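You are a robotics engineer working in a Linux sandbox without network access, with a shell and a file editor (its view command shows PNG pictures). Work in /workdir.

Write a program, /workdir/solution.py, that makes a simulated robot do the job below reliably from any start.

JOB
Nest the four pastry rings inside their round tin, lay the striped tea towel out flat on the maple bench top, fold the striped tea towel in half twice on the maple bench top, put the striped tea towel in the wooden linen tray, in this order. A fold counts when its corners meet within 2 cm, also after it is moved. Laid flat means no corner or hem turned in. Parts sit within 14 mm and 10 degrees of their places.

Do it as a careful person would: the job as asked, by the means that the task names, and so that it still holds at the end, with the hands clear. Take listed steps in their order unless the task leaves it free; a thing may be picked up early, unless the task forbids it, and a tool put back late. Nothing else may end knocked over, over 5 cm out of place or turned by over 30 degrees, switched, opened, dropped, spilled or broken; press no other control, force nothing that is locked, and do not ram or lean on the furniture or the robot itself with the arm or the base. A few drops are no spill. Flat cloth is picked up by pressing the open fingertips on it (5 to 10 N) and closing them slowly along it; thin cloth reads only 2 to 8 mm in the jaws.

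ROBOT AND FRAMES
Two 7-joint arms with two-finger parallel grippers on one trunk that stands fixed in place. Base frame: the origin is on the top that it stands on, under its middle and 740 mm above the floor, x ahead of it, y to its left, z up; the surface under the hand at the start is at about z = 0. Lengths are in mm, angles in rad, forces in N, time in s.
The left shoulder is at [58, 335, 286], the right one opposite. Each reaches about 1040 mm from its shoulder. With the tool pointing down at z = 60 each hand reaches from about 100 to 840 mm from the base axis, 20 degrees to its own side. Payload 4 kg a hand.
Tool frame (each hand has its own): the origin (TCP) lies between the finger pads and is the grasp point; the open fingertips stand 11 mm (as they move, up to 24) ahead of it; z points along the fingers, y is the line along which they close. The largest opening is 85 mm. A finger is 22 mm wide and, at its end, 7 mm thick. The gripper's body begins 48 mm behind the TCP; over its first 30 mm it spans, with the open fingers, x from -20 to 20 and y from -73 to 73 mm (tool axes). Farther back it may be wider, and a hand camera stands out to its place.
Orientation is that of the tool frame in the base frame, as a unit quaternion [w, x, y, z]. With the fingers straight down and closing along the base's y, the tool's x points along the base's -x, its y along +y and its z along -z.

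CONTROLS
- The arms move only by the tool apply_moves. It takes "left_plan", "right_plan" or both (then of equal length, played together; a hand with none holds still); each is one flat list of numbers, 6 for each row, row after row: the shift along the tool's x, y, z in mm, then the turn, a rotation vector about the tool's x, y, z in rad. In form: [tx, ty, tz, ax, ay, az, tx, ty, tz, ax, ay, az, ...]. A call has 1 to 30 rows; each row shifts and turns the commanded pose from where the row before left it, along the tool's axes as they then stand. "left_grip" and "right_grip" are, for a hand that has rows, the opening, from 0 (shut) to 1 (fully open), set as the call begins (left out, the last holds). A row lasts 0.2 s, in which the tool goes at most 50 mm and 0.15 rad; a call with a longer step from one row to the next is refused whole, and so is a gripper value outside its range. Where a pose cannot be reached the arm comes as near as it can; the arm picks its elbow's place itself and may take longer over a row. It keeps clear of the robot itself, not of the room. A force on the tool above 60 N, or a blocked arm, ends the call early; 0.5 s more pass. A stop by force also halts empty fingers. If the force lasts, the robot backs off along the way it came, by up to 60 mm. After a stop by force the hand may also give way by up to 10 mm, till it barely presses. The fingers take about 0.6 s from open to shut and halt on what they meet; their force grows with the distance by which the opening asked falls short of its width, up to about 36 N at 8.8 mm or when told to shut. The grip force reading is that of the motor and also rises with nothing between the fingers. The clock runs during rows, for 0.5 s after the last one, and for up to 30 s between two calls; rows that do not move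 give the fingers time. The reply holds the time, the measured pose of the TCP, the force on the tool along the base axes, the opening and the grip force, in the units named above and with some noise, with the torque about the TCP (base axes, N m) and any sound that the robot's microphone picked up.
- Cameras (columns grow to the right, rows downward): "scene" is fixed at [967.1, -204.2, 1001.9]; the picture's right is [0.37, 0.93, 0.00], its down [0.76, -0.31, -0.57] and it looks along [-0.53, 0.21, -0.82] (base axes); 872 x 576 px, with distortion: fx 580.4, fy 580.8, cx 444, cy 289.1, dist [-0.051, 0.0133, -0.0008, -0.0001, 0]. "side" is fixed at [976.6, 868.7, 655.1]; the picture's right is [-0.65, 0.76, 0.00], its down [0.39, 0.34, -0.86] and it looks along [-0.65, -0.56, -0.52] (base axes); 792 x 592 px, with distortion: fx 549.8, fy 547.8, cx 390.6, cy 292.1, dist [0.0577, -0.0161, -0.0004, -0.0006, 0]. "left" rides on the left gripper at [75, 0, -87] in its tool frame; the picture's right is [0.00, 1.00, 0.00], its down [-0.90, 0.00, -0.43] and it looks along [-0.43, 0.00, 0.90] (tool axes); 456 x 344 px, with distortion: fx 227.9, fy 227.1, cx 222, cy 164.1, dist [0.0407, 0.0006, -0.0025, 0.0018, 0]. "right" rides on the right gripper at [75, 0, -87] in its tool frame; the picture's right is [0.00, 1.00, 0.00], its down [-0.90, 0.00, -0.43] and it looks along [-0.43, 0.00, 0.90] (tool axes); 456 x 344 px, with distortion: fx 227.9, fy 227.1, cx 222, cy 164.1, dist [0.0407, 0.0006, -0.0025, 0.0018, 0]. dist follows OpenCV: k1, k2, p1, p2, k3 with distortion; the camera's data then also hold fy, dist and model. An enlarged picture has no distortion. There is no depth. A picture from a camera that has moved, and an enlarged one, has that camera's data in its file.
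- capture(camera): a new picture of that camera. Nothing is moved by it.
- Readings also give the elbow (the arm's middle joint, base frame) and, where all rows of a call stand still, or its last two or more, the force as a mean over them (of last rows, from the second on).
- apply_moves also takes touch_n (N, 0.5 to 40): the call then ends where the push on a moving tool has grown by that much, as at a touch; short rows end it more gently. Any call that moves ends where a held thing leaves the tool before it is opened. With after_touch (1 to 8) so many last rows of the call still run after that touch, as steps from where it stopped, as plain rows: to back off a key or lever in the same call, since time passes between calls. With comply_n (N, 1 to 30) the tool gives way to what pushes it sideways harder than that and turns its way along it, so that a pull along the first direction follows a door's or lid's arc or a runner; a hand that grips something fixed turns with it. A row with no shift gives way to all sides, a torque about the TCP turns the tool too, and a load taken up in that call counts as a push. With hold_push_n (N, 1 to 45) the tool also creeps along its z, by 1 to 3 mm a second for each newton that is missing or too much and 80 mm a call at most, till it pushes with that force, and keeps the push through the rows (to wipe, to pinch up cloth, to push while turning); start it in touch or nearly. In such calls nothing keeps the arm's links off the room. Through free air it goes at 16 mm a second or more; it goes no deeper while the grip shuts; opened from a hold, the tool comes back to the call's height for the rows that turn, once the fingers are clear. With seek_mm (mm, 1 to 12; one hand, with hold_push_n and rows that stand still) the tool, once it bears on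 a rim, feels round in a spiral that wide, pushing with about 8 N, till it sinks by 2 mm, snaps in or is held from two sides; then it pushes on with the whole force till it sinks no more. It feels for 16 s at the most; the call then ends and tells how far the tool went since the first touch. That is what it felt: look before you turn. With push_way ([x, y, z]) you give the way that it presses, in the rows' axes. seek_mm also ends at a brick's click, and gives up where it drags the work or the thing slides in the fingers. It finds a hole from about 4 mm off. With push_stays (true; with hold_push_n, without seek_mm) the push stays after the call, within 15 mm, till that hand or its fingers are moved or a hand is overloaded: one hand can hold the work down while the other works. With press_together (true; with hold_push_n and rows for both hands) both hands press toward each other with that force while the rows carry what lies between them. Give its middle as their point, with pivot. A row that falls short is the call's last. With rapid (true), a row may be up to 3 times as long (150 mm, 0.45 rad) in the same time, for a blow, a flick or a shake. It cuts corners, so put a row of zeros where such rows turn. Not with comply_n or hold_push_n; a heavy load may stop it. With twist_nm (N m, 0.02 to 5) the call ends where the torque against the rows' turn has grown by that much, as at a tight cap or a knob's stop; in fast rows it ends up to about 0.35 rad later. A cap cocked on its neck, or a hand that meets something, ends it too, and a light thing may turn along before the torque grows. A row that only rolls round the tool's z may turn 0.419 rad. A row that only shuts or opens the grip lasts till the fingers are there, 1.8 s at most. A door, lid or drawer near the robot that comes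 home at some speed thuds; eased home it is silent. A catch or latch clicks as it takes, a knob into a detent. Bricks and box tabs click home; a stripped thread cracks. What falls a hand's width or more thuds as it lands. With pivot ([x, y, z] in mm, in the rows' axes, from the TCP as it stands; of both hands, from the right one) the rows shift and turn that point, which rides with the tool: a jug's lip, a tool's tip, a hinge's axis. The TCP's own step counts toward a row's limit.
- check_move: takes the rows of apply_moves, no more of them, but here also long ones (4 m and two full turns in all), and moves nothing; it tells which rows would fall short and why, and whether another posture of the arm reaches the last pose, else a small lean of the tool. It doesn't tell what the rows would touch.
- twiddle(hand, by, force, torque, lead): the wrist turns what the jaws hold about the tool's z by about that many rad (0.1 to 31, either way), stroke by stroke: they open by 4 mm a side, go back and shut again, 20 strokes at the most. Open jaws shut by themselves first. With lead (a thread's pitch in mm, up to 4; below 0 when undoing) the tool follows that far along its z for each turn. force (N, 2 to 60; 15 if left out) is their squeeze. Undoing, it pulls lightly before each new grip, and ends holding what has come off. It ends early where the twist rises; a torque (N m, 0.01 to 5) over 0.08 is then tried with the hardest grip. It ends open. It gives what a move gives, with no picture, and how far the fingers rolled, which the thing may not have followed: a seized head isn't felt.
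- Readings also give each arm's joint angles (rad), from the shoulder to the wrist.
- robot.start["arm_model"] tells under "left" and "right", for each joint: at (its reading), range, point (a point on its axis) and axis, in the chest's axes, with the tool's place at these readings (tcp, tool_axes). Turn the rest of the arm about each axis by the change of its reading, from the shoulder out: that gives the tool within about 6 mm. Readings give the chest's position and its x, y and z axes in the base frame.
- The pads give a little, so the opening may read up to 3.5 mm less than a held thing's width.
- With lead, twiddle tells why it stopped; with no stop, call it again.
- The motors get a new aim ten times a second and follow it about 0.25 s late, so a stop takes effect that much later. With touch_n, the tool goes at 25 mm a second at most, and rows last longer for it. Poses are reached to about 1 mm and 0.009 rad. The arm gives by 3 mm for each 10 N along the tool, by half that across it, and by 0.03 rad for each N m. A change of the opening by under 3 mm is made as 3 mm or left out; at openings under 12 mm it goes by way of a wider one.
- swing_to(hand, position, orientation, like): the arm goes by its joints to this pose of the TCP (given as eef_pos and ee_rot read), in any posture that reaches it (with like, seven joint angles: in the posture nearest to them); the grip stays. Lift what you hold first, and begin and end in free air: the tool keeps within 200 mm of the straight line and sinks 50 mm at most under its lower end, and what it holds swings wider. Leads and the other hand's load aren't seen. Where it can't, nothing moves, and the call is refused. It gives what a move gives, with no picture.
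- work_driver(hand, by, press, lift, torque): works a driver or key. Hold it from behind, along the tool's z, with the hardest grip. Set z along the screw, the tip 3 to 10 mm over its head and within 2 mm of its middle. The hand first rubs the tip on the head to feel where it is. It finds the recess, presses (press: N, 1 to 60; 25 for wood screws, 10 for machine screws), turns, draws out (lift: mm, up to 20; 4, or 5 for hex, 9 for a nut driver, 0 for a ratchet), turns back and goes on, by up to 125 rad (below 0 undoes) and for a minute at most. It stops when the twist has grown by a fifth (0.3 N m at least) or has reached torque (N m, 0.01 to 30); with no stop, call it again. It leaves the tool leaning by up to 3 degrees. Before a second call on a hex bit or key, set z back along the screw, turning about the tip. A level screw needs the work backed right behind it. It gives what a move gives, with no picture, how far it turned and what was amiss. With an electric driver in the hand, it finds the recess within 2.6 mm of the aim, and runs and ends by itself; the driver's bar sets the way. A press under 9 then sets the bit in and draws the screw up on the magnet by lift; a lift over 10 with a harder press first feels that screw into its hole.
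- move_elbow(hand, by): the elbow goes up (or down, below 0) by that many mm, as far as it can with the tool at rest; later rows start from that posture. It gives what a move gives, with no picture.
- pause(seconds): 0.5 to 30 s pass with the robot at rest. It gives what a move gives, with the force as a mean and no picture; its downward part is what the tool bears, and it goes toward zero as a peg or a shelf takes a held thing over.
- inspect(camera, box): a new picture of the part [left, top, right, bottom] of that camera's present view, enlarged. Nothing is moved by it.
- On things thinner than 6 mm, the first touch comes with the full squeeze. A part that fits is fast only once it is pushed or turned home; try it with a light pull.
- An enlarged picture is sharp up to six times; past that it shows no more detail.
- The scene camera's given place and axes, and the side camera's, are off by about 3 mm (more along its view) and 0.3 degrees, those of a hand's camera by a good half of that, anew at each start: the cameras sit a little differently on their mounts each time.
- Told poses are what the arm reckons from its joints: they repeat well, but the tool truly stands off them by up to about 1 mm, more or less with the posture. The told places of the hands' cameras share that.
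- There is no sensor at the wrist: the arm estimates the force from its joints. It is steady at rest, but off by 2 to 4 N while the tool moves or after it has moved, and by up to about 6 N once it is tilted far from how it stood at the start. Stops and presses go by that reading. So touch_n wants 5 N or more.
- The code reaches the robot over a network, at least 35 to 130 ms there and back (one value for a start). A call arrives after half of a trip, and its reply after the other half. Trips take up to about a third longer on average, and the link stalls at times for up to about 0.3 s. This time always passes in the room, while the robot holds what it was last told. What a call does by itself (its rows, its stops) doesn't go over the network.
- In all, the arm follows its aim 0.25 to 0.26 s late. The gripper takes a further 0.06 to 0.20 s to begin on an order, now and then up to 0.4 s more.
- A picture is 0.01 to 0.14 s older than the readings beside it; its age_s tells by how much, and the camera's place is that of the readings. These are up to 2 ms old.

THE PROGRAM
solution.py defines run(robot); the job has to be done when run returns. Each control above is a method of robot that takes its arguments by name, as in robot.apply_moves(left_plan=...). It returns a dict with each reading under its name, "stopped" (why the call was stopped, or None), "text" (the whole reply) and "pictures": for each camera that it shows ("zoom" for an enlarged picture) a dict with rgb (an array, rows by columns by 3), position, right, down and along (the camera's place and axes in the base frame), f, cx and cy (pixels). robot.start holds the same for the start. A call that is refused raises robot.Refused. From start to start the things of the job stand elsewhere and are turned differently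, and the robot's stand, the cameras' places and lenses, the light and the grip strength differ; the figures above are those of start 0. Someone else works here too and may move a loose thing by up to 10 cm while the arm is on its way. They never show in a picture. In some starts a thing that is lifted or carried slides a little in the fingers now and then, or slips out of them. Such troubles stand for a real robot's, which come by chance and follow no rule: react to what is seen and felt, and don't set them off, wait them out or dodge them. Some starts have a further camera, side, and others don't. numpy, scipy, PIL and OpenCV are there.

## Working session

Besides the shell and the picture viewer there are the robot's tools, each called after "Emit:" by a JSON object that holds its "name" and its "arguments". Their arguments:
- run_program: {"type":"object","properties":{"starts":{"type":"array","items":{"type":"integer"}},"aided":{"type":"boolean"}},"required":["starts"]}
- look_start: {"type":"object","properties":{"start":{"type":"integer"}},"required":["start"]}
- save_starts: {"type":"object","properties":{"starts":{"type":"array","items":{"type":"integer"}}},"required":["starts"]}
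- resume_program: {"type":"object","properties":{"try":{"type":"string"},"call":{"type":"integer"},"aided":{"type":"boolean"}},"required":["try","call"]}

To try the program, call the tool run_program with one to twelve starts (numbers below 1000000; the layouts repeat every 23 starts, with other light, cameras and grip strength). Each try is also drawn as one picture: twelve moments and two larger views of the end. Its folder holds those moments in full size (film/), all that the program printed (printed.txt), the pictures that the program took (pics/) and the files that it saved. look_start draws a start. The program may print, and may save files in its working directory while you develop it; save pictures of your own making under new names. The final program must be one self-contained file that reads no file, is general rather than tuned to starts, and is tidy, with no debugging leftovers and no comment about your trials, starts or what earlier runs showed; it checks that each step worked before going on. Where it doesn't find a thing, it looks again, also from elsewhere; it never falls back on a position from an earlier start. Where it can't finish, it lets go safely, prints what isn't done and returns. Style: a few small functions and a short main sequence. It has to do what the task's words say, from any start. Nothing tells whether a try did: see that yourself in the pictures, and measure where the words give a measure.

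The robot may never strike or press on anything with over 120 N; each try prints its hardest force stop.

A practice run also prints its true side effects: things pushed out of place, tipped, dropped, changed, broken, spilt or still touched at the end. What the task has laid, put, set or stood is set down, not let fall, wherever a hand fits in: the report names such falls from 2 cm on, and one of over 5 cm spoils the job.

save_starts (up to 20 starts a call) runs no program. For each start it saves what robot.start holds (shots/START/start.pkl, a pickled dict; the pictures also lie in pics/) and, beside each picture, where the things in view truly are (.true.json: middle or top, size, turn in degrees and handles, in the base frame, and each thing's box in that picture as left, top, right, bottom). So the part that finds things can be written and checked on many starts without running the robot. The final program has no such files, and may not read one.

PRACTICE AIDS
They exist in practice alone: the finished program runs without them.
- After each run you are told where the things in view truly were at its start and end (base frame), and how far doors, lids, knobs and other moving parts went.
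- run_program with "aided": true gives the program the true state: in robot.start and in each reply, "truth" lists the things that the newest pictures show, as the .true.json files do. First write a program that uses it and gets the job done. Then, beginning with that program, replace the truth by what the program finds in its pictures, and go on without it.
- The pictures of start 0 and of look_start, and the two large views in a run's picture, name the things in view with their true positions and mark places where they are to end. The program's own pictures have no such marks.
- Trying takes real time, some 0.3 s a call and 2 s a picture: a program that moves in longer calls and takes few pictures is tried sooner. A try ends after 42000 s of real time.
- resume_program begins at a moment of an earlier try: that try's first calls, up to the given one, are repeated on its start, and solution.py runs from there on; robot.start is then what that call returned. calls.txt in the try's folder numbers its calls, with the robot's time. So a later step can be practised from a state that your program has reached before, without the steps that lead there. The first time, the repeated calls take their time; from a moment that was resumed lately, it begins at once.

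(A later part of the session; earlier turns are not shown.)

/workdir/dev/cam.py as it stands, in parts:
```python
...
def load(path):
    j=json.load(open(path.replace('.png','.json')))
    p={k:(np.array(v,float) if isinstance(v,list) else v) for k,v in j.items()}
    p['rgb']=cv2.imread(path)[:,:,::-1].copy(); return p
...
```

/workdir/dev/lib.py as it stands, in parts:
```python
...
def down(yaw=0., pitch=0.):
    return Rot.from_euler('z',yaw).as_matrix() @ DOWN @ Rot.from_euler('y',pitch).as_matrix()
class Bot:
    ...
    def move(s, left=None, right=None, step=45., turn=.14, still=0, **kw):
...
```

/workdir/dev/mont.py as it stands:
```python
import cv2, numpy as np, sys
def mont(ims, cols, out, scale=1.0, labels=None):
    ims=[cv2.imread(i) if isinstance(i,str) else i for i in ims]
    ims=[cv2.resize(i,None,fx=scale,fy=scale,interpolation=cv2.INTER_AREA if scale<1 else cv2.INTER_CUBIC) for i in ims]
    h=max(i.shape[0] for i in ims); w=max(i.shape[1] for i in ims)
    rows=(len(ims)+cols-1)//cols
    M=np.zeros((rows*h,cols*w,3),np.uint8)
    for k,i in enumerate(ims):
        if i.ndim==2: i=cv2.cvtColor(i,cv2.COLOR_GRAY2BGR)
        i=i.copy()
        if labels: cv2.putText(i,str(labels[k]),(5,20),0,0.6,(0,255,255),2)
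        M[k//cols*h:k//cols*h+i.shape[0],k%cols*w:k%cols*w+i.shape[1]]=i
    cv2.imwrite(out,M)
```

View /workdir/v/a.jpg

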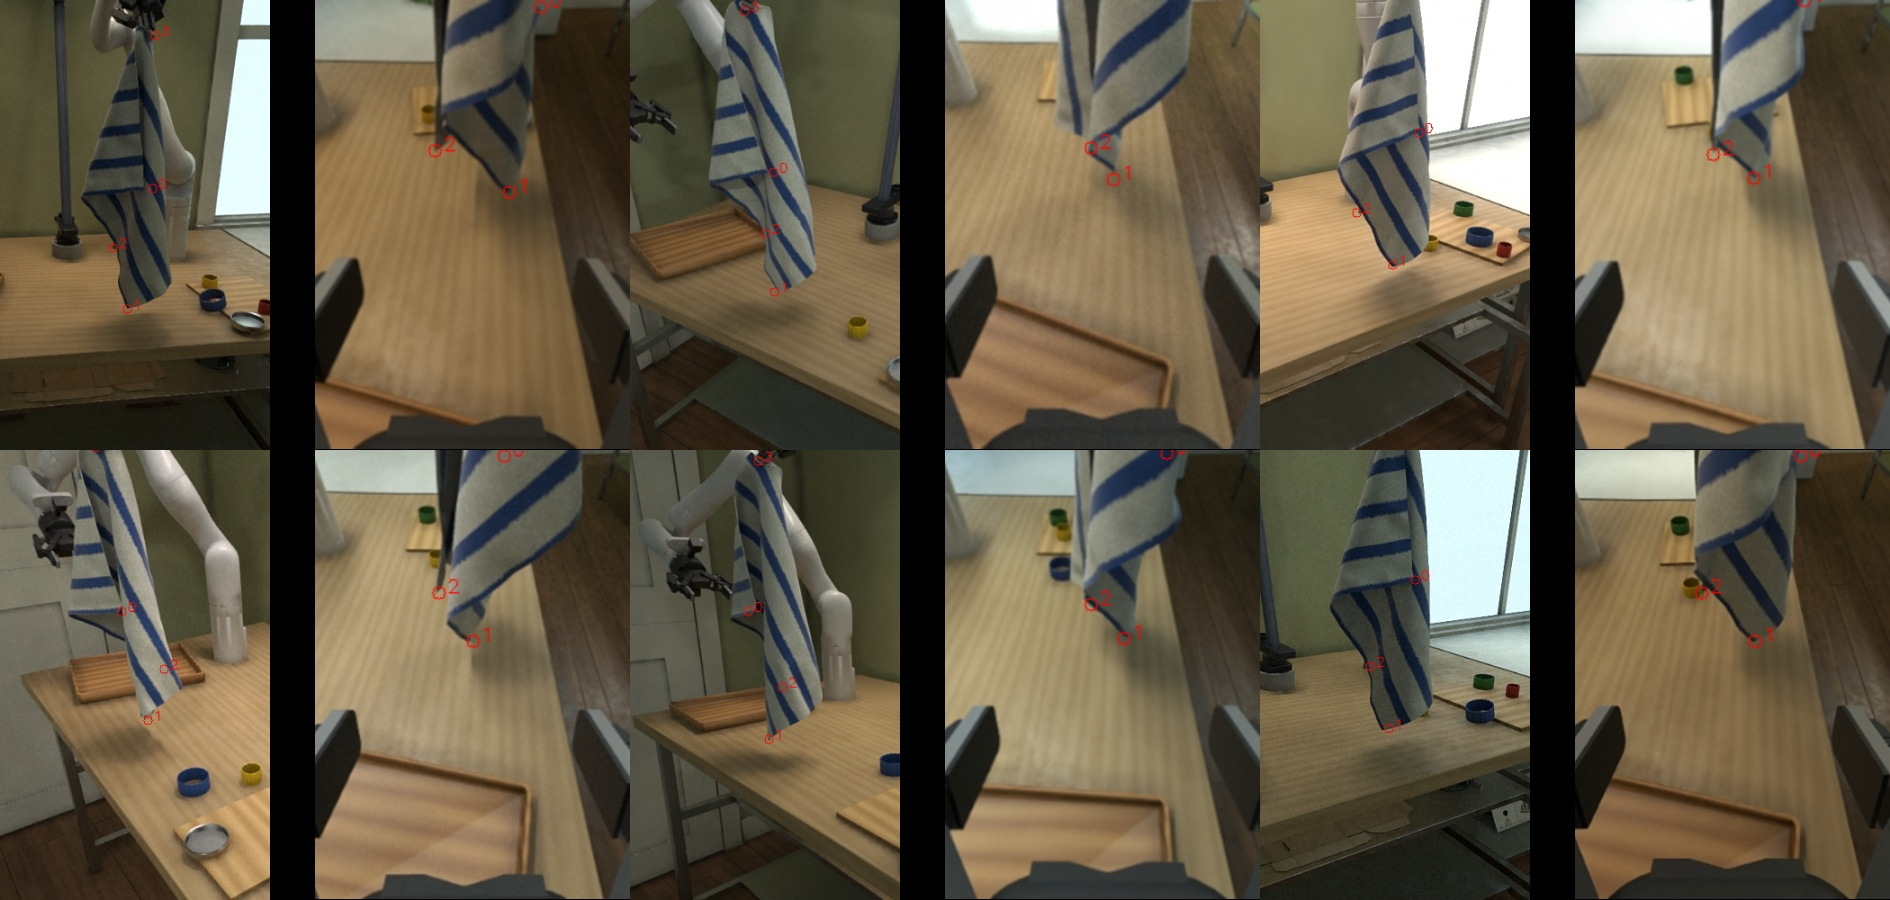

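```bash
cd /workdir/dev; cat > lay.py <<'E'
import json,numpy as np,cv2
def things(i):
    out={}
    for j in (i,i+23):
      for c in ('scene','side','left','right'):
        try: t=json.load(open(f'/workdir/shots/{j}/pics/000_{c}.true.json'))['things']
        except Exception: continue
        for o in t:
            k=o['name']
            if 'tray' in k and 'linen' in k and 'top' in o:
                out['tray']=(o['top'][:2],[260,320],o['yaw'])
            elif 'drying' in k: out['board']=(o['centre'][:2],o['size'][:2],o['yaw'])
            elif 'bench' in k: out['bench']=(o['top'][:2],o['size'],o['yaw'])
            elif 'round tin' in k: out['tin']=o['centre'][:2]
            elif 'tea towel' in k: out['towel']=o['centre'][:2]
    return out
def rect(c,s,y):
    a=np.radians(y); u=np.array([np.cos(a),np.sin(a)]); v=np.array([-u[1],u[0]])
    return np.array([np.array(c)+u*s[0]/2*i+v*s[1]/2*j for i,j in((1,1),(1,-1),(-1,-1),(-1,1))])
if __name__=='__main__':
  from mont import mont
  ims=[]
  for i in range(23):
    o=things(i)
    M=np.zeros((700,1500),np.uint8)
    px=lambda P:np.round(np.stack([P[...,1]+700,P[...,0]+50],-1)).astype(np.int32)
    M[:627]=1
    for k in('tray','board'): cv2.fillPoly(M,[px(rect(*o[k]))],0)
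    tr=rect(*o['tray']); bo=rect(*o['board'])
    M[:,:int(700+o['tray'][0][1])]=0; M[:,int(700+o['board'][0][1]):]=0
    for c,r in((o['tin'],36),((60,330),48),((60,-330),48),((0,0),55)): cv2.circle(M,tuple(px(np.array(c,float))),r,0,-1)
    D=cv2.distanceTransform(M,cv2.DIST_L2,5); D[:70]=0
    res=[]
    for th in range(0,180,5):
        R=rect((0,0),(300,450),th); E=np.concatenate([np.linspace(R[k],R[(k+1)%4],25) for k in range(4)])
        cs=np.array([(x,y) for x in range(240,440,5) for y in range(-100,350,5)],float)
        P=px(cs[:,None]+E); cl=D[np.clip(P[...,1],0,699),np.clip(P[...,0],0,1499)].min(1)
        k=cl.argmax(); res.append((round(float(cl[k])),th,cs[k].astype(int).tolist()))
    print(i,'gap',int(tr[:,1].max()),int(bo[:,1].min()),int(bo[:,1].min()-tr[:,1].max()),'B',max(res[:3]+res[-2:]),'A',max(res[16:21]),'best',max(res))
E
python3 lay.py
```

```text
0 gap -143 369 512 B (40, 5, [335, 110]) A (36, 90, [315, 45]) best (40, 5, [335, 110])
1 gap 5 408 403 B (0, 175, [240, -100]) A (10, 85, [330, 150]) best (10, 85, [330, 150])
2 gap -103 405 508 B (35, 0, [295, 145]) A (36, 90, [315, 95]) best (36, 90, [315, 95])
3 gap -197 286 483 B (22, 0, [405, 40]) A (36, 90, [315, -5]) best (36, 90, [315, -5])
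4 gap -103 405 508 B (30, 0, [290, 150]) A (36, 90, [315, 95]) best (36, 90, [315, 95])
5 gap -214 320 534 B (41, 0, [285, 55]) A (36, 90, [315, -20]) best (41, 0, [285, 55])
6 gap -252 297 549 B (52, 0, [265, 20]) A (36, 90, [315, -55]) best (52, 0, [265, 20])
7 gap -198 305 503 B (30, 0, [395, 50]) A (36, 90, [315, -5]) best (36, 90, [315, -5])
8 gap -195 305 500 B (28, 0, [395, 50]) A (36, 90, [315, -5]) best (36, 90, [315, -5])
9 gap -219 278 497 B (28, 0, [395, 25]) A (36, 90, [315, -30]) best (36, 90, [315, -30])
10 gap -135 391 527 B (44, 5, [355, 120]) A (36, 90, [315, 55]) best (44, 5, [355, 120])
11 gap -213 305 518 B (37, 175, [350, 35]) A (36, 90, [315, -20]) best (37, 175, [350, 35])
12 gap -165 405 570 B (60, 0, [320, 120]) A (36, 90, [315, 30]) best (60, 0, [320, 120])
13 gap -136 405 542 B (47, 175, [310, 130]) A (36, 90, [315, 55]) best (47, 175, [310, 130])
14 gap -138 409 547 B (49, 0, [310, 135]) A (36, 90, [315, 55]) best (49, 0, [310, 135])
15 gap -253 305 558 B (54, 175, [270, 25]) A (36, 90, [315, -55]) best (54, 175, [270, 25])
16 gap -49 417 467 B (24, 10, [360, 180]) A (34, 100, [295, 135]) best (35, 105, [285, 150])
17 gap -264 305 569 B (66, 175, [335, 15]) A (36, 90, [315, -70]) best (66, 175, [335, 15])
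18 gap -114 399 514 B (37, 175, [280, 155]) A (36, 90, [315, 80]) best (37, 175, [280, 155])
19 gap -257 288 546 B (59, 175, [325, 15]) A (36, 90, [315, -70]) best (59, 175, [325, 15])
20 gap -144 408 552 B (53, 175, [330, 125]) A (36, 90, [315, 45]) best (53, 175, [330, 125])
21 gap -200 290 490 B (25, 0, [400, 40]) A (36, 90, [315, -5]) best (36, 90, [315, -5])
22 gap -153 375 528 B (46, 170, [280, 135]) A (36, 90, [315, 45]) best (46, 170, [280, 135])
```

```bash
cd /workdir; python3 - <<'E'
s=open('dev/lib.py').read()
s="""import builtins
_log=open('log.txt','w')
def print(*a): builtins.print(*a,file=_log,flush=True)
"""+s
open('dev/lib.py','w').write(s)
E
cat > dev/e4.py <<'E'
import pickle
def box_around(robot_pic,X,half):
    p=robot_pic; X=np.array(X,float)-p['position']; z=X@p['along']
    u,v=p['cx']+p['f']*(X@p['right'])/z,p['cy']+p['f']*(X@p['down'])/z; h=half*p['f']/z
    return [u-h*1.325,v-h,u+h*1.325,v+h]
def run(robot):
    b=Bot(robot); D={}
    T={o['name']:o for o in robot.start['truth'] if 'centre' in o}
    b.move(left=([400,440,380],down()),right=([330,-220,480],down()))
    for c in('left','right','scene'):
        r=robot.capture(camera=c); D['survey_'+c]=r['pictures'][c]
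        for o in r['truth']:
            if 'centre' in o: T[o['name']]=o
    D['zoom_left']=robot.inspect(camera='left',box=[70,0,374,200])['pictures']['zoom']
    for n in('tin','red','yellow','green','blue'):
        o=[o for k,o in T.items() if k.startswith(n) and 'ring' in k or n=='tin' and 'round tin' in k][0]
        c=o['centre']
        b.move(left=([c[0],c[1],115],down(-0.6)))
        D[n]=robot.inspect(camera='left',box=[222-80,164-64,222+80,164+57])['pictures']['zoom']
    D['truth']=T
    pickle.dump(D,open('data.pkl','wb'))
E
cat dev/lib.py dev/e4.py > solution.py
```

```text
(no output)
```

Emit:
{"name": "run_program", "arguments": {"starts": [0,1,2,3,5,7,11,14,15,16,18,22], "aided": true}}

```text
start 0: the program ran to its end; ended at 14 s after 15 calls; force stops 0; side effects: none; picture: runs/007_start0/film.png
truly, at the start (base frame, mm): shallow round tin middle [479.0, 573.0, 17.0], turned -174.0 degrees; red pastry ring middle [385.0, 536.0, 24.0], turned 173.0 degrees; yellow pastry ring middle [321.0, 442.0, 24.0], turned -51.0 degrees; green pastry ring middle [510.0, 436.0, 24.0], turned 55.0 degrees; blue pastry ring middle [417.0, 372.0, 21.0], turned 25.0 degrees; striped tea towel middle [318.0, 198.0, 26.0], its own corners [[311.0, 229.0, 1.0], [217.0, 121.0, 1.0], [327.0, 126.0, 35.0], [450.0, 309.0, 1.0]], 20% lying open; maple bench top top [182.0, 130.0, 0.0], turned 90.0 degrees; wooden linen tray top [341.0, -292.0, 6.0], turned 97.0 degrees; long drying board middle [372.0, 478.0, 5.0], turned 96.0 degrees; wooden linen tray middle [341.0, -292.0, 15.0], turned 97.0 degrees
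truly, at the end (base frame, mm): shallow round tin middle [479.0, 573.0, 17.0], turned -174.0 degrees; red pastry ring middle [385.0, 536.0, 24.0], turned 173.0 degrees; yellow pastry ring middle [321.0, 442.0, 24.0], turned -51.0 degrees; green pastry ring middle [510.0, 436.0, 24.0], turned 55.0 degrees; blue pastry ring middle [417.0, 372.0, 21.0], turned 25.0 degrees; striped tea towel middle [318.0, 198.0, 26.0], its own corners [[311.0, 229.0, 1.0], [217.0, 121.0, 1.0], [327.0, 126.0, 35.0], [450.0, 309.0, 1.0]], 20% lying open; maple bench top top [182.0, 130.0, 0.0], turned 90.0 degrees; wooden linen tray top [341.0, -292.0, 6.0], turned 97.0 degrees; long drying board middle [372.0, 478.0, 5.0], turned 96.0 degrees

start 1: the program ran to its end; ended at 13 s after 15 calls; force stops 0; side effects: none; picture: runs/007_start1/film.png
truly, at the start (base frame, mm): shallow round tin middle [518.0, 488.0, 17.0], turned 147.0 degrees; red pastry ring middle [370.0, 529.0, 24.0], turned 11.0 degrees; yellow pastry ring middle [309.0, 411.0, 24.0], turned 172.0 degrees; green pastry ring middle [310.0, 553.0, 24.0], turned -88.0 degrees; blue pastry ring middle [399.0, 414.0, 24.0], turned -109.0 degrees; striped tea towel middle [364.0, 185.0, 26.0], its own corners [[383.0, 225.0, 1.0], [260.0, 119.0, 1.0], [357.0, 111.0, 21.0], [504.0, 287.0, 2.0]], 19% lying open; maple bench top top [182.0, 130.0, 0.0], turned 90.0 degrees; wooden linen tray top [284.0, -146.0, 6.0], turned 82.0 degrees; long drying board middle [401.0, 508.0, 5.0], turned 92.0 degrees; wooden linen tray middle [284.0, -146.0, 15.0], turned 82.0 degrees
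truly, at the end (base frame, mm): shallow round tin middle [518.0, 488.0, 17.0], turned 147.0 degrees; red pastry ring middle [370.0, 529.0, 24.0], turned 11.0 degrees; yellow pastry ring middle [309.0, 411.0, 24.0], turned 172.0 degrees; green pastry ring middle [310.0, 553.0, 24.0], turned -88.0 degrees; blue pastry ring middle [399.0, 414.0, 24.0], turned -109.0 degrees; striped tea towel middle [364.0, 185.0, 26.0], its own corners [[383.0, 225.0, 1.0], [260.0, 119.0, 1.0], [357.0, 111.0, 21.0], [504.0, 287.0, 2.0]], 19% lying open; maple bench top top [182.0, 130.0, 0.0], turned 90.0 degrees; wooden linen tray top [284.0, -146.0, 6.0], turned 82.0 degrees; long drying board middle [401.0, 508.0, 5.0], turned 92.0 degrees; small pan clasp middle [286.0, 564.0, -282.0], turned to 90.0 degrees (shut 0.0, open 90.0)
truly, parts that move: small pan clasp turns from 0 (shut) to 90 (open) degrees: 90 at the start, 90 to 90 on the way, 90 at the end; cream bakery box lid flap turns from 90 (shut) to 0 (open) degrees: 0 at the start, 0 to 0 on the way, 0 at the end; cream bakery box right lid wing turns from 90 (shut) to 0 (open) degrees: 0 at the start, 0 to 0 on the way, 0 at the end

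start 2: the program ran to its end; ended at 13 s after 15 calls; force stops 0; side effects: none; picture: runs/007_start2/film.png
truly, at the start (base frame, mm): shallow round tin middle [544.0, 508.0, 16.0], turned -163.0 degrees; red pastry ring middle [349.0, 565.0, 24.0], turned 66.0 degrees; yellow pastry ring middle [352.0, 317.0, 14.0], turned 0.0 degrees; green pastry ring middle [455.0, 568.0, 24.0], turned 174.0 degrees; blue pastry ring middle [302.0, 387.0, 20.0], turned 4.0 degrees; striped tea towel middle [325.0, 169.0, 21.0], its own corners [[327.0, 208.0, 1.0], [250.0, 66.0, 1.0], [356.0, 114.0, 28.0], [439.0, 319.0, 2.0]], 21% lying open; maple bench top top [182.0, 130.0, 0.0], turned 90.0 degrees; wooden linen tray top [372.0, -275.0, 6.0], turned 107.0 degrees; long drying board middle [402.0, 500.0, 5.0], turned 90.0 degrees; wooden linen tray middle [372.0, -275.0, 15.0], turned 107.0 degrees
truly, at the end (base frame, mm): shallow round tin middle [544.0, 508.0, 16.0], turned -163.0 degrees; red pastry ring middle [349.0, 565.0, 24.0], turned 66.0 degrees; yellow pastry ring middle [352.0, 317.0, 14.0], turned 0.0 degrees; green pastry ring middle [455.0, 568.0, 24.0], turned 174.0 degrees; blue pastry ring middle [302.0, 387.0, 20.0], turned 4.0 degrees; striped tea towel middle [325.0, 169.0, 21.0], its own corners [[327.0, 208.0, 1.0], [250.0, 66.0, 1.0], [356.0, 114.0, 28.0], [439.0, 319.0, 2.0]], 21% lying open; maple bench top top [182.0, 130.0, 0.0], turned 90.0 degrees; wooden linen tray top [372.0, -275.0, 6.0], turned 107.0 degrees; long drying board middle [402.0, 500.0, 5.0], turned 90.0 degrees; cream bakery box right lid wing middle [305.0, 262.0, -308.0], turned to 0.0 degrees (shut 90.0, open 0.0)
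truly, parts that move: cream bakery box right lid wing turns from 90 (shut) to 0 (open) degrees: 0 at the start, 0 to 0 on the way, 0 at the end

start 3: the program ran to its end; ended at 14 s after 15 calls; force stops 0; side effects: none; picture: runs/007_start3/film.png
truly, at the start (base frame, mm): shallow round tin middle [533.0, 329.0, 17.0], turned 106.0 degrees; red pastry ring middle [485.0, 396.0, 24.0], turned -169.0 degrees; yellow pastry ring middle [331.0, 336.0, 24.0], turned -83.0 degrees; green pastry ring middle [509.0, 477.0, 24.0], turned 119.0 degrees; blue pastry ring middle [433.0, 296.0, 22.0], turned -126.0 degrees; striped tea towel middle [380.0, 98.0, 22.0], its own corners [[372.0, 127.0, 1.0], [280.0, 16.0, 1.0], [387.0, 29.0, 32.0], [499.0, 230.0, 2.0]], 21% lying open; maple bench top top [182.0, 30.0, 0.0], turned 90.0 degrees; wooden linen tray top [332.0, -360.0, 6.0], turned 77.0 degrees; long drying board middle [419.0, 397.0, 5.0], turned 97.0 degrees
truly, at the end (base frame, mm): shallow round tin middle [533.0, 329.0, 17.0], turned 106.0 degrees; red pastry ring middle [485.0, 396.0, 24.0], turned -169.0 degrees; yellow pastry ring middle [331.0, 336.0, 24.0], turned -83.0 degrees; green pastry ring middle [509.0, 477.0, 24.0], turned 119.0 degrees; blue pastry ring middle [433.0, 296.0, 22.0], turned -126.0 degrees; striped tea towel middle [380.0, 98.0, 22.0], its own corners [[372.0, 127.0, 1.0], [280.0, 16.0, 1.0], [387.0, 29.0, 32.0], [499.0, 230.0, 2.0]], 21% lying open; maple bench top top [182.0, 30.0, 0.0], turned 90.0 degrees; wooden linen tray top [332.0, -360.0, 6.0], turned 77.0 degrees; long drying board middle [419.0, 397.0, 5.0], turned 97.0 degrees
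truly, parts that move: small pan clasp turns from 0 (shut) to 90 (open) degrees: 90 at the start, 90 to 90 on the way, 90 at the end; cream bakery box lid flap turns from 90 (shut) to 0 (open) degrees: 0 at the start, 0 to 0 on the way, 0 at the end

start 5: the program ran to its end; ended at 12 s after 15 calls; force stops 0; side effects: none; picture: runs/007_start5/film.png
truly, at the start (base frame, mm): shallow round tin middle [483.0, 432.0, 17.0], turned -108.0 degrees; red pastry ring middle [486.0, 353.0, 24.0], turned 164.0 degrees; yellow pastry ring middle [341.0, 401.0, 24.0], turned 30.0 degrees; green pastry ring middle [360.0, 476.0, 24.0], turned 65.0 degrees; blue pastry ring middle [407.0, 302.0, 20.0], turned 65.0 degrees; striped tea towel middle [395.0, 109.0, 22.0], its own corners [[381.0, 131.0, 1.0], [287.0, 35.0, 1.0], [411.0, 46.0, 33.0], [539.0, 222.0, 2.0]], 22% lying open; maple bench top top [182.0, 80.0, 0.0], turned 90.0 degrees; wooden linen tray top [371.0, -344.0, 6.0], turned 90.0 degrees; long drying board middle [418.0, 418.0, 5.0], turned 91.0 degrees; wooden linen tray middle [371.0, -344.0, 15.0], turned 90.0 degrees
truly, at the end (base frame, mm): shallow round tin middle [483.0, 432.0, 17.0], turned -108.0 degrees; red pastry ring middle [486.0, 353.0, 24.0], turned 164.0 degrees; yellow pastry ring middle [341.0, 401.0, 24.0], turned 30.0 degrees; green pastry ring middle [360.0, 476.0, 24.0], turned 65.0 degrees; blue pastry ring middle [407.0, 302.0, 20.0], turned 65.0 degrees; striped tea towel middle [395.0, 109.0, 22.0], its own corners [[381.0, 131.0, 1.0], [287.0, 35.0, 1.0], [411.0, 46.0, 33.0], [539.0, 222.0, 2.0]], 22% lying open; maple bench top top [182.0, 80.0, 0.0], turned 90.0 degrees; wooden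 linen tray top [371.0, -344.0, 6.0], turned 90.0 degrees; long drying board middle [418.0, 418.0, 5.0], turned 91.0 degrees

start 7: the program ran to its end; ended at 14 s after 15 calls; force stops 0; side effects: none; picture: runs/007_start7/film.png
truly, at the start (base frame, mm): shallow round tin middle [503.0, 343.0, 17.0], turned 96.0 degrees; red pastry ring middle [461.0, 523.0, 15.0], turned -1.0 degrees; yellow pastry ring middle [435.0, 196.0, 14.0], turned -126.0 degrees; green pastry ring middle [376.0, 483.0, 24.0], turned -85.0 degrees; blue pastry ring middle [379.0, 396.0, 24.0], turned -111.0 degrees; striped tea towel middle [338.0, -10.0, 24.0], its own corners [[323.0, 20.0, 1.0], [244.0, -87.0, 1.0], [351.0, -76.0, 23.0], [467.0, 91.0, 1.0]], 19% lying open; maple bench top top [182.0, 30.0, 0.0], turned 90.0 degrees; wooden linen tray top [329.0, -374.0, 6.0], turned 71.0 degrees; long drying board middle [402.0, 400.0, 5.0], turned 90.0 degrees
truly, at the end (base frame, mm): shallow round tin middle [503.0, 343.0, 17.0], turned 96.0 degrees; red pastry ring middle [461.0, 523.0, 15.0], turned -1.0 degrees; yellow pastry ring middle [435.0, 196.0, 14.0], turned -126.0 degrees; green pastry ring middle [376.0, 483.0, 24.0], turned -85.0 degrees; blue pastry ring middle [379.0, 396.0, 24.0], turned -111.0 degrees; striped tea towel middle [338.0, -10.0, 24.0], its own corners [[323.0, 20.0, 1.0], [244.0, -87.0, 1.0], [351.0, -76.0, 23.0], [467.0, 91.0, 1.0]], 19% lying open; maple bench top top [182.0, 30.0, 0.0], turned 90.0 degrees; wooden linen tray top [329.0, -374.0, 6.0], turned 71.0 degrees; long drying board middle [402.0, 400.0, 5.0], turned 90.0 degrees

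start 11: the program ran to its end; ended at 14 s after 15 calls; force stops 0; side effects: none; picture: runs/007_start11/film.png
truly, at the start (base frame, mm): shallow round tin middle [510.0, 376.0, 17.0], turned -44.0 degrees; red pastry ring middle [448.0, 524.0, 15.0], turned 176.0 degrees; yellow pastry ring middle [351.0, 255.0, 14.0], turned -152.0 degrees; green pastry ring middle [312.0, 448.0, 24.0], turned -90.0 degrees; blue pastry ring middle [451.0, 211.0, 14.0], turned -89.0 degrees; striped tea towel middle [380.0, -18.0, 21.0], its own corners [[374.0, 23.0, 5.0], [291.0, -113.0, 1.0], [405.0, -75.0, 18.0], [507.0, 107.0, 2.0]], 19% lying open; maple bench top top [182.0, 30.0, 0.0], turned 90.0 degrees; wooden linen tray top [331.0, -372.0, 6.0], turned 79.0 degrees; long drying board middle [402.0, 400.0, 5.0], turned 90.0 degrees
truly, at the end (base frame, mm): shallow round tin middle [510.0, 376.0, 17.0], turned -44.0 degrees; red pastry ring middle [448.0, 524.0, 15.0], turned 176.0 degrees; yellow pastry ring middle [351.0, 255.0, 14.0], turned -152.0 degrees; green pastry ring middle [312.0, 448.0, 24.0], turned -90.0 degrees; blue pastry ring middle [451.0, 211.0, 14.0], turned -89.0 degrees; striped tea towel middle [380.0, -18.0, 21.0], its own corners [[374.0, 23.0, 5.0], [291.0, -113.0, 1.0], [405.0, -75.0, 18.0], [507.0, 107.0, 2.0]], 19% lying open; maple bench top top [182.0, 30.0, 0.0], turned 90.0 degrees; wooden linen tray top [331.0, -372.0, 6.0], turned 79.0 degrees; long drying board middle [402.0, 400.0, 5.0], turned 90.0 degrees

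start 14: the program ran to its end; ended at 14 s after 15 calls; force stops 0; side effects: none; picture: runs/007_start14/film.png
truly, at the start (base frame, mm): shallow round tin middle [504.0, 477.0, 17.0], turned 77.0 degrees; red pastry ring middle [288.0, 527.0, 24.0], turned -24.0 degrees; yellow pastry ring middle [332.0, 460.0, 24.0], turned 54.0 degrees; green pastry ring middle [318.0, 597.0, 24.0], turned -27.0 degrees; blue pastry ring middle [343.0, 296.0, 14.0], turned -105.0 degrees; striped tea towel middle [347.0, 204.0, 21.0], its own corners [[351.0, 244.0, 1.0], [239.0, 131.0, 1.0], [353.0, 134.0, 20.0], [507.0, 300.0, 2.0]], 21% lying open; maple bench top top [182.0, 130.0, 0.0], turned 90.0 degrees; wooden linen tray top [381.0, -271.0, 6.0], turned 91.0 degrees; long drying board middle [388.0, 507.0, 5.0], turned 91.0 degrees; wooden linen tray middle [381.0, -271.0, 15.0], turned 91.0 degrees
truly, at the end (base frame, mm): shallow round tin middle [504.0, 477.0, 17.0], turned 77.0 degrees; red pastry ring middle [288.0, 527.0, 24.0], turned -24.0 degrees; yellow pastry ring middle [332.0, 460.0, 24.0], turned 54.0 degrees; green pastry ring middle [318.0, 597.0, 24.0], turned -27.0 degrees; blue pastry ring middle [343.0, 296.0, 14.0], turned -105.0 degrees; striped tea towel middle [347.0, 204.0, 21.0], its own corners [[351.0, 244.0, 1.0], [239.0, 131.0, 1.0], [353.0, 134.0, 20.0], [507.0, 300.0, 2.0]], 21% lying open; maple bench top top [182.0, 130.0, 0.0], turned 90.0 degrees; wooden linen tray top [381.0, -271.0, 6.0], turned 91.0 degrees; long drying board middle [388.0, 507.0, 5.0], turned 91.0 degrees; cream bakery box right lid wing middle [305.0, 262.0, -308.0], turned to 0.0 degrees (shut 90.0, open 0.0); cream bakery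 box right back ear middle [315.0, 166.0, -308.0], turned to 0.0 degrees (shut 90.0, open 0.0); cream bakery box lid middle [212.0, 260.0, -308.0], turned to 0.0 degrees (shut 90.0, open 0.0); cream bakery box lid flap middle [212.0, 348.0, -308.0], turned to 0.0 degrees (shut 90.0, open 0.0)
truly, parts that move: small pan clasp turns from 0 (shut) to 90 (open) degrees: 90 at the start, 90 to 90 on the way, 90 at the end; cream bakery box right lid wing turns from 90 (shut) to 0 (open) degrees: 0 at the start, 0 to 0 on the way, 0 at the end; cream bakery box right back ear turns from 90 (shut) to 0 (open) degrees: 0 at the start, 0 to 0 on the way, 0 at the end; cream bakery box lid turns from 90 (shut) to 0 (open) degrees: 0 at the start, 0 to 0 on the way, 0 at the end; cream bakery box lid flap turns from 90 (shut) to 0 (open) degrees: 0 at the start, 0 to 0 on the way, 0 at the end

start 15: the program ran to its end; ended at 11 s after 15 calls; force stops 0; side effects: none; picture: runs/007_start15/film.png
truly, at the start (base frame, mm): shallow round tin middle [525.0, 498.0, 16.0], turned 116.0 degrees; red pastry ring middle [397.0, 450.0, 24.0], turned -90.0 degrees; yellow pastry ring middle [332.0, 372.0, 24.0], turned 5.0 degrees; green pastry ring middle [312.0, 448.0, 24.0], turned -90.0 degrees; blue pastry ring middle [338.0, 232.0, 14.0], turned 8.0 degrees; striped tea towel middle [360.0, 0.0, 21.0], its own corners [[359.0, 38.0, 1.0], [265.0, -87.0, 1.0], [388.0, -59.0, 20.0], [489.0, 133.0, 2.0]], 21% lying open; maple bench top top [182.0, 30.0, 0.0], turned 90.0 degrees; wooden linen tray top [348.0, -394.0, 6.0], turned 86.0 degrees; long drying board middle [402.0, 400.0, 5.0], turned 90.0 degrees
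truly, at the end (base frame, mm): shallow round tin middle [525.0, 498.0, 16.0], turned 116.0 degrees; red pastry ring middle [397.0, 450.0, 24.0], turned -90.0 degrees; yellow pastry ring middle [332.0, 372.0, 24.0], turned 5.0 degrees; green pastry ring middle [312.0, 448.0, 24.0], turned -90.0 degrees; blue pastry ring middle [338.0, 232.0, 14.0], turned 8.0 degrees; striped tea towel middle [360.0, 0.0, 21.0], its own corners [[359.0, 38.0, 1.0], [265.0, -87.0, 1.0], [388.0, -59.0, 20.0], [489.0, 133.0, 2.0]], 21% lying open; maple bench top top [182.0, 30.0, 0.0], turned 90.0 degrees; wooden linen tray top [348.0, -394.0, 6.0], turned 86.0 degrees; long drying board middle [402.0, 400.0, 5.0], turned 90.0 degrees

start 16: the program ran to its end; ended at 15 s after 15 calls; force stops 0; side effects: none; picture: runs/007_start16/film.png
truly, at the start (base frame, mm): shallow round tin middle [441.0, 631.0, 17.0], turned -177.0 degrees; red pastry ring middle [464.0, 482.0, 24.0], turned 76.0 degrees; yellow pastry ring middle [342.0, 415.0, 20.0], turned 106.0 degrees; green pastry ring middle [294.0, 567.0, 24.0], turned -79.0 degrees; blue pastry ring middle [395.0, 489.0, 24.0], turned -79.0 degrees; striped tea towel middle [323.0, 188.0, 23.0], its own corners [[332.0, 223.0, 1.0], [259.0, 82.0, 2.0], [349.0, 130.0, 31.0], [436.0, 328.0, 2.0]], 20% lying open; maple bench top top [182.0, 180.0, 0.0], turned 90.0 degrees; wooden linen tray top [360.0, -210.0, 6.0], turned 102.0 degrees; long drying board middle [391.0, 537.0, 5.0], turned 101.0 degrees; wooden linen tray middle [360.0, -210.0, 15.0], turned 102.0 degrees
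truly, at the end (base frame, mm): shallow round tin middle [441.0, 631.0, 17.0], turned -177.0 degrees; red pastry ring middle [464.0, 482.0, 24.0], turned 76.0 degrees; yellow pastry ring middle [342.0, 415.0, 20.0], turned 106.0 degrees; green pastry ring middle [294.0, 567.0, 24.0], turned -79.0 degrees; blue pastry ring middle [395.0, 489.0, 24.0], turned -79.0 degrees; striped tea towel middle [323.0, 188.0, 23.0], its own corners [[332.0, 223.0, 1.0], [259.0, 82.0, 2.0], [349.0, 130.0, 31.0], [436.0, 328.0, 2.0]], 20% lying open; maple bench top top [182.0, 180.0, 0.0], turned 90.0 degrees; wooden linen tray top [360.0, -210.0, 6.0], turned 102.0 degrees; long drying board middle [391.0, 537.0, 5.0], turned 101.0 degrees; small pan clasp middle [286.0, 614.0, -282.0], turned to 90.0 degrees (shut 0.0, open 90.0)
truly, parts that move: small pan clasp turns from 0 (shut) to 90 (open) degrees: 90 at the start, 90 to 90 on the way, 90 at the end; cream bakery box right lid wing turns from 90 (shut) to 0 (open) degrees: 0 at the start, 0 to 0 on the way, 0 at the end; cream bakery box lid flap turns from 90 (shut) to 0 (open) degrees: 0 at the start, 0 to 0 on the way, 0 at the end

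start 18: the program ran to its end; ended at 14 s after 15 calls; force stops 0; side effects: none; picture: runs/007_start18/film.png
truly, at the start (base frame, mm): shallow round tin middle [514.0, 453.0, 17.0], turned -152.0 degrees; red pastry ring middle [389.0, 571.0, 24.0], turned 55.0 degrees; yellow pastry ring middle [414.0, 388.0, 14.0], turned -3.0 degrees; green pastry ring middle [504.0, 603.0, 21.0], turned -45.0 degrees; blue pastry ring middle [405.0, 456.0, 24.0], turned -94.0 degrees; striped tea towel middle [343.0, 176.0, 22.0], its own corners [[353.0, 207.0, 1.0], [237.0, 103.0, 2.0], [345.0, 110.0, 31.0], [495.0, 275.0, 1.0]], 20% lying open; maple bench top top [182.0, 130.0, 0.0], turned 90.0 degrees; wooden linen tray top [337.0, -253.0, 6.0], turned 93.0 degrees; long drying board middle [413.0, 504.0, 5.0], turned 86.0 degrees; wooden linen tray middle [337.0, -253.0, 15.0], turned 93.0 degrees
truly, at the end (base frame, mm): shallow round tin middle [514.0, 453.0, 17.0], turned -152.0 degrees; red pastry ring middle [389.0, 571.0, 24.0], turned 55.0 degrees; yellow pastry ring middle [414.0, 388.0, 14.0], turned -3.0 degrees; green pastry ring middle [504.0, 603.0, 21.0], turned -45.0 degrees; blue pastry ring middle [405.0, 456.0, 24.0], turned -94.0 degrees; striped tea towel middle [343.0, 176.0, 22.0], its own corners [[353.0, 207.0, 1.0], [237.0, 103.0, 2.0], [345.0, 110.0, 31.0], [495.0, 275.0, 1.0]], 20% lying open; maple bench top top [182.0, 130.0, 0.0], turned 90.0 degrees; wooden linen tray top [337.0, -253.0, 6.0], turned 93.0 degrees; long drying board middle [413.0, 504.0, 5.0], turned 86.0 degrees

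start 22: the program ran to its end; ended at 11 s after 15 calls; force stops 0; side effects: none; picture: runs/007_start22/film.png
truly, at the start (base frame, mm): shallow round tin middle [508.0, 513.0, 17.0], turned 87.0 degrees; red pastry ring middle [411.0, 540.0, 24.0], turned -99.0 degrees; yellow pastry ring middle [339.0, 469.0, 24.0], turned -70.0 degrees; green pastry ring middle [358.0, 603.0, 21.0], turned 163.0 degrees; blue pastry ring middle [373.0, 383.0, 21.0], turned 68.0 degrees; striped tea towel middle [361.0, 181.0, 24.0], its own corners [[351.0, 211.0, 1.0], [263.0, 95.0, 1.0], [372.0, 109.0, 34.0], [483.0, 313.0, 2.0]], 20% lying open; wooden linen tray top [330.0, -294.0, 6.0], turned 94.0 degrees; long drying board middle [408.0, 490.0, 5.0], turned 81.0 degrees
truly, at the end (base frame, mm): shallow round tin middle [508.0, 513.0, 17.0], turned 87.0 degrees; red pastry ring middle [411.0, 540.0, 24.0], turned -99.0 degrees; yellow pastry ring middle [339.0, 469.0, 24.0], turned -70.0 degrees; green pastry ring middle [358.0, 603.0, 21.0], turned 163.0 degrees; blue pastry ring middle [373.0, 383.0, 21.0], turned 68.0 degrees; striped tea towel middle [361.0, 181.0, 24.0], its own corners [[351.0, 211.0, 1.0], [263.0, 95.0, 1.0], [372.0, 109.0, 34.0], [483.0, 313.0, 2.0]], 20% lying open; maple bench top top [182.0, 130.0, 0.0], turned 90.0 degrees; wooden linen tray top [330.0, -294.0, 6.0], turned 94.0 degrees; long drying board middle [408.0, 490.0, 5.0], turned 81.0 degrees; small pan clasp middle [286.0, 564.0, -282.0], turned to 90.0 degrees (shut 0.0, open 90.0); cream bakery box right lid wing middle [305.0, 262.0, -308.0], turned to 0.0 degrees (shut 90.0, open 0.0)
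truly, parts that move: small pan clasp turns from 0 (shut) to 90 (open) degrees: 90 at the start, 90 to 90 on the way, 90 at the end; cream bakery box right lid wing turns from 90 (shut) to 0 (open) degrees: 0 at the start, 0 to 0 on the way, 0 at the end
```

```bash
ls /workdir/runs/007_start0
```

```text
calls.txt
data.pkl
film
film.png
log.txt
pics
printed.txt
solution.py
```

```bash
cd /workdir/dev; python3 - <<'E'
from mont import *; import pickle
S=[0,1,2,3,5,7,11,14,15,16,18,22]
D={s:pickle.load(open(f'../runs/007_start{s}/data.pkl','rb')) for s in S}
mont([D[s][k]['rgb'][:220,:,::-1] for s in S for k in('survey_right','survey_left')],4,'../v/a.jpg',1.0)
ims=[D[s]['tin']['rgb'][20:330,70:390,::-1] for s in S]+[D[s][k]['rgb'][20:330,70:390,::-1] for s,k in((7,'red'),(11,'red'),(14,'blue'),(2,'yellow'),(16,'yellow'),(1,'green'))]
mont(ims,6,'../v/b.jpg',0.9)
E
```

```text
(no output)
```

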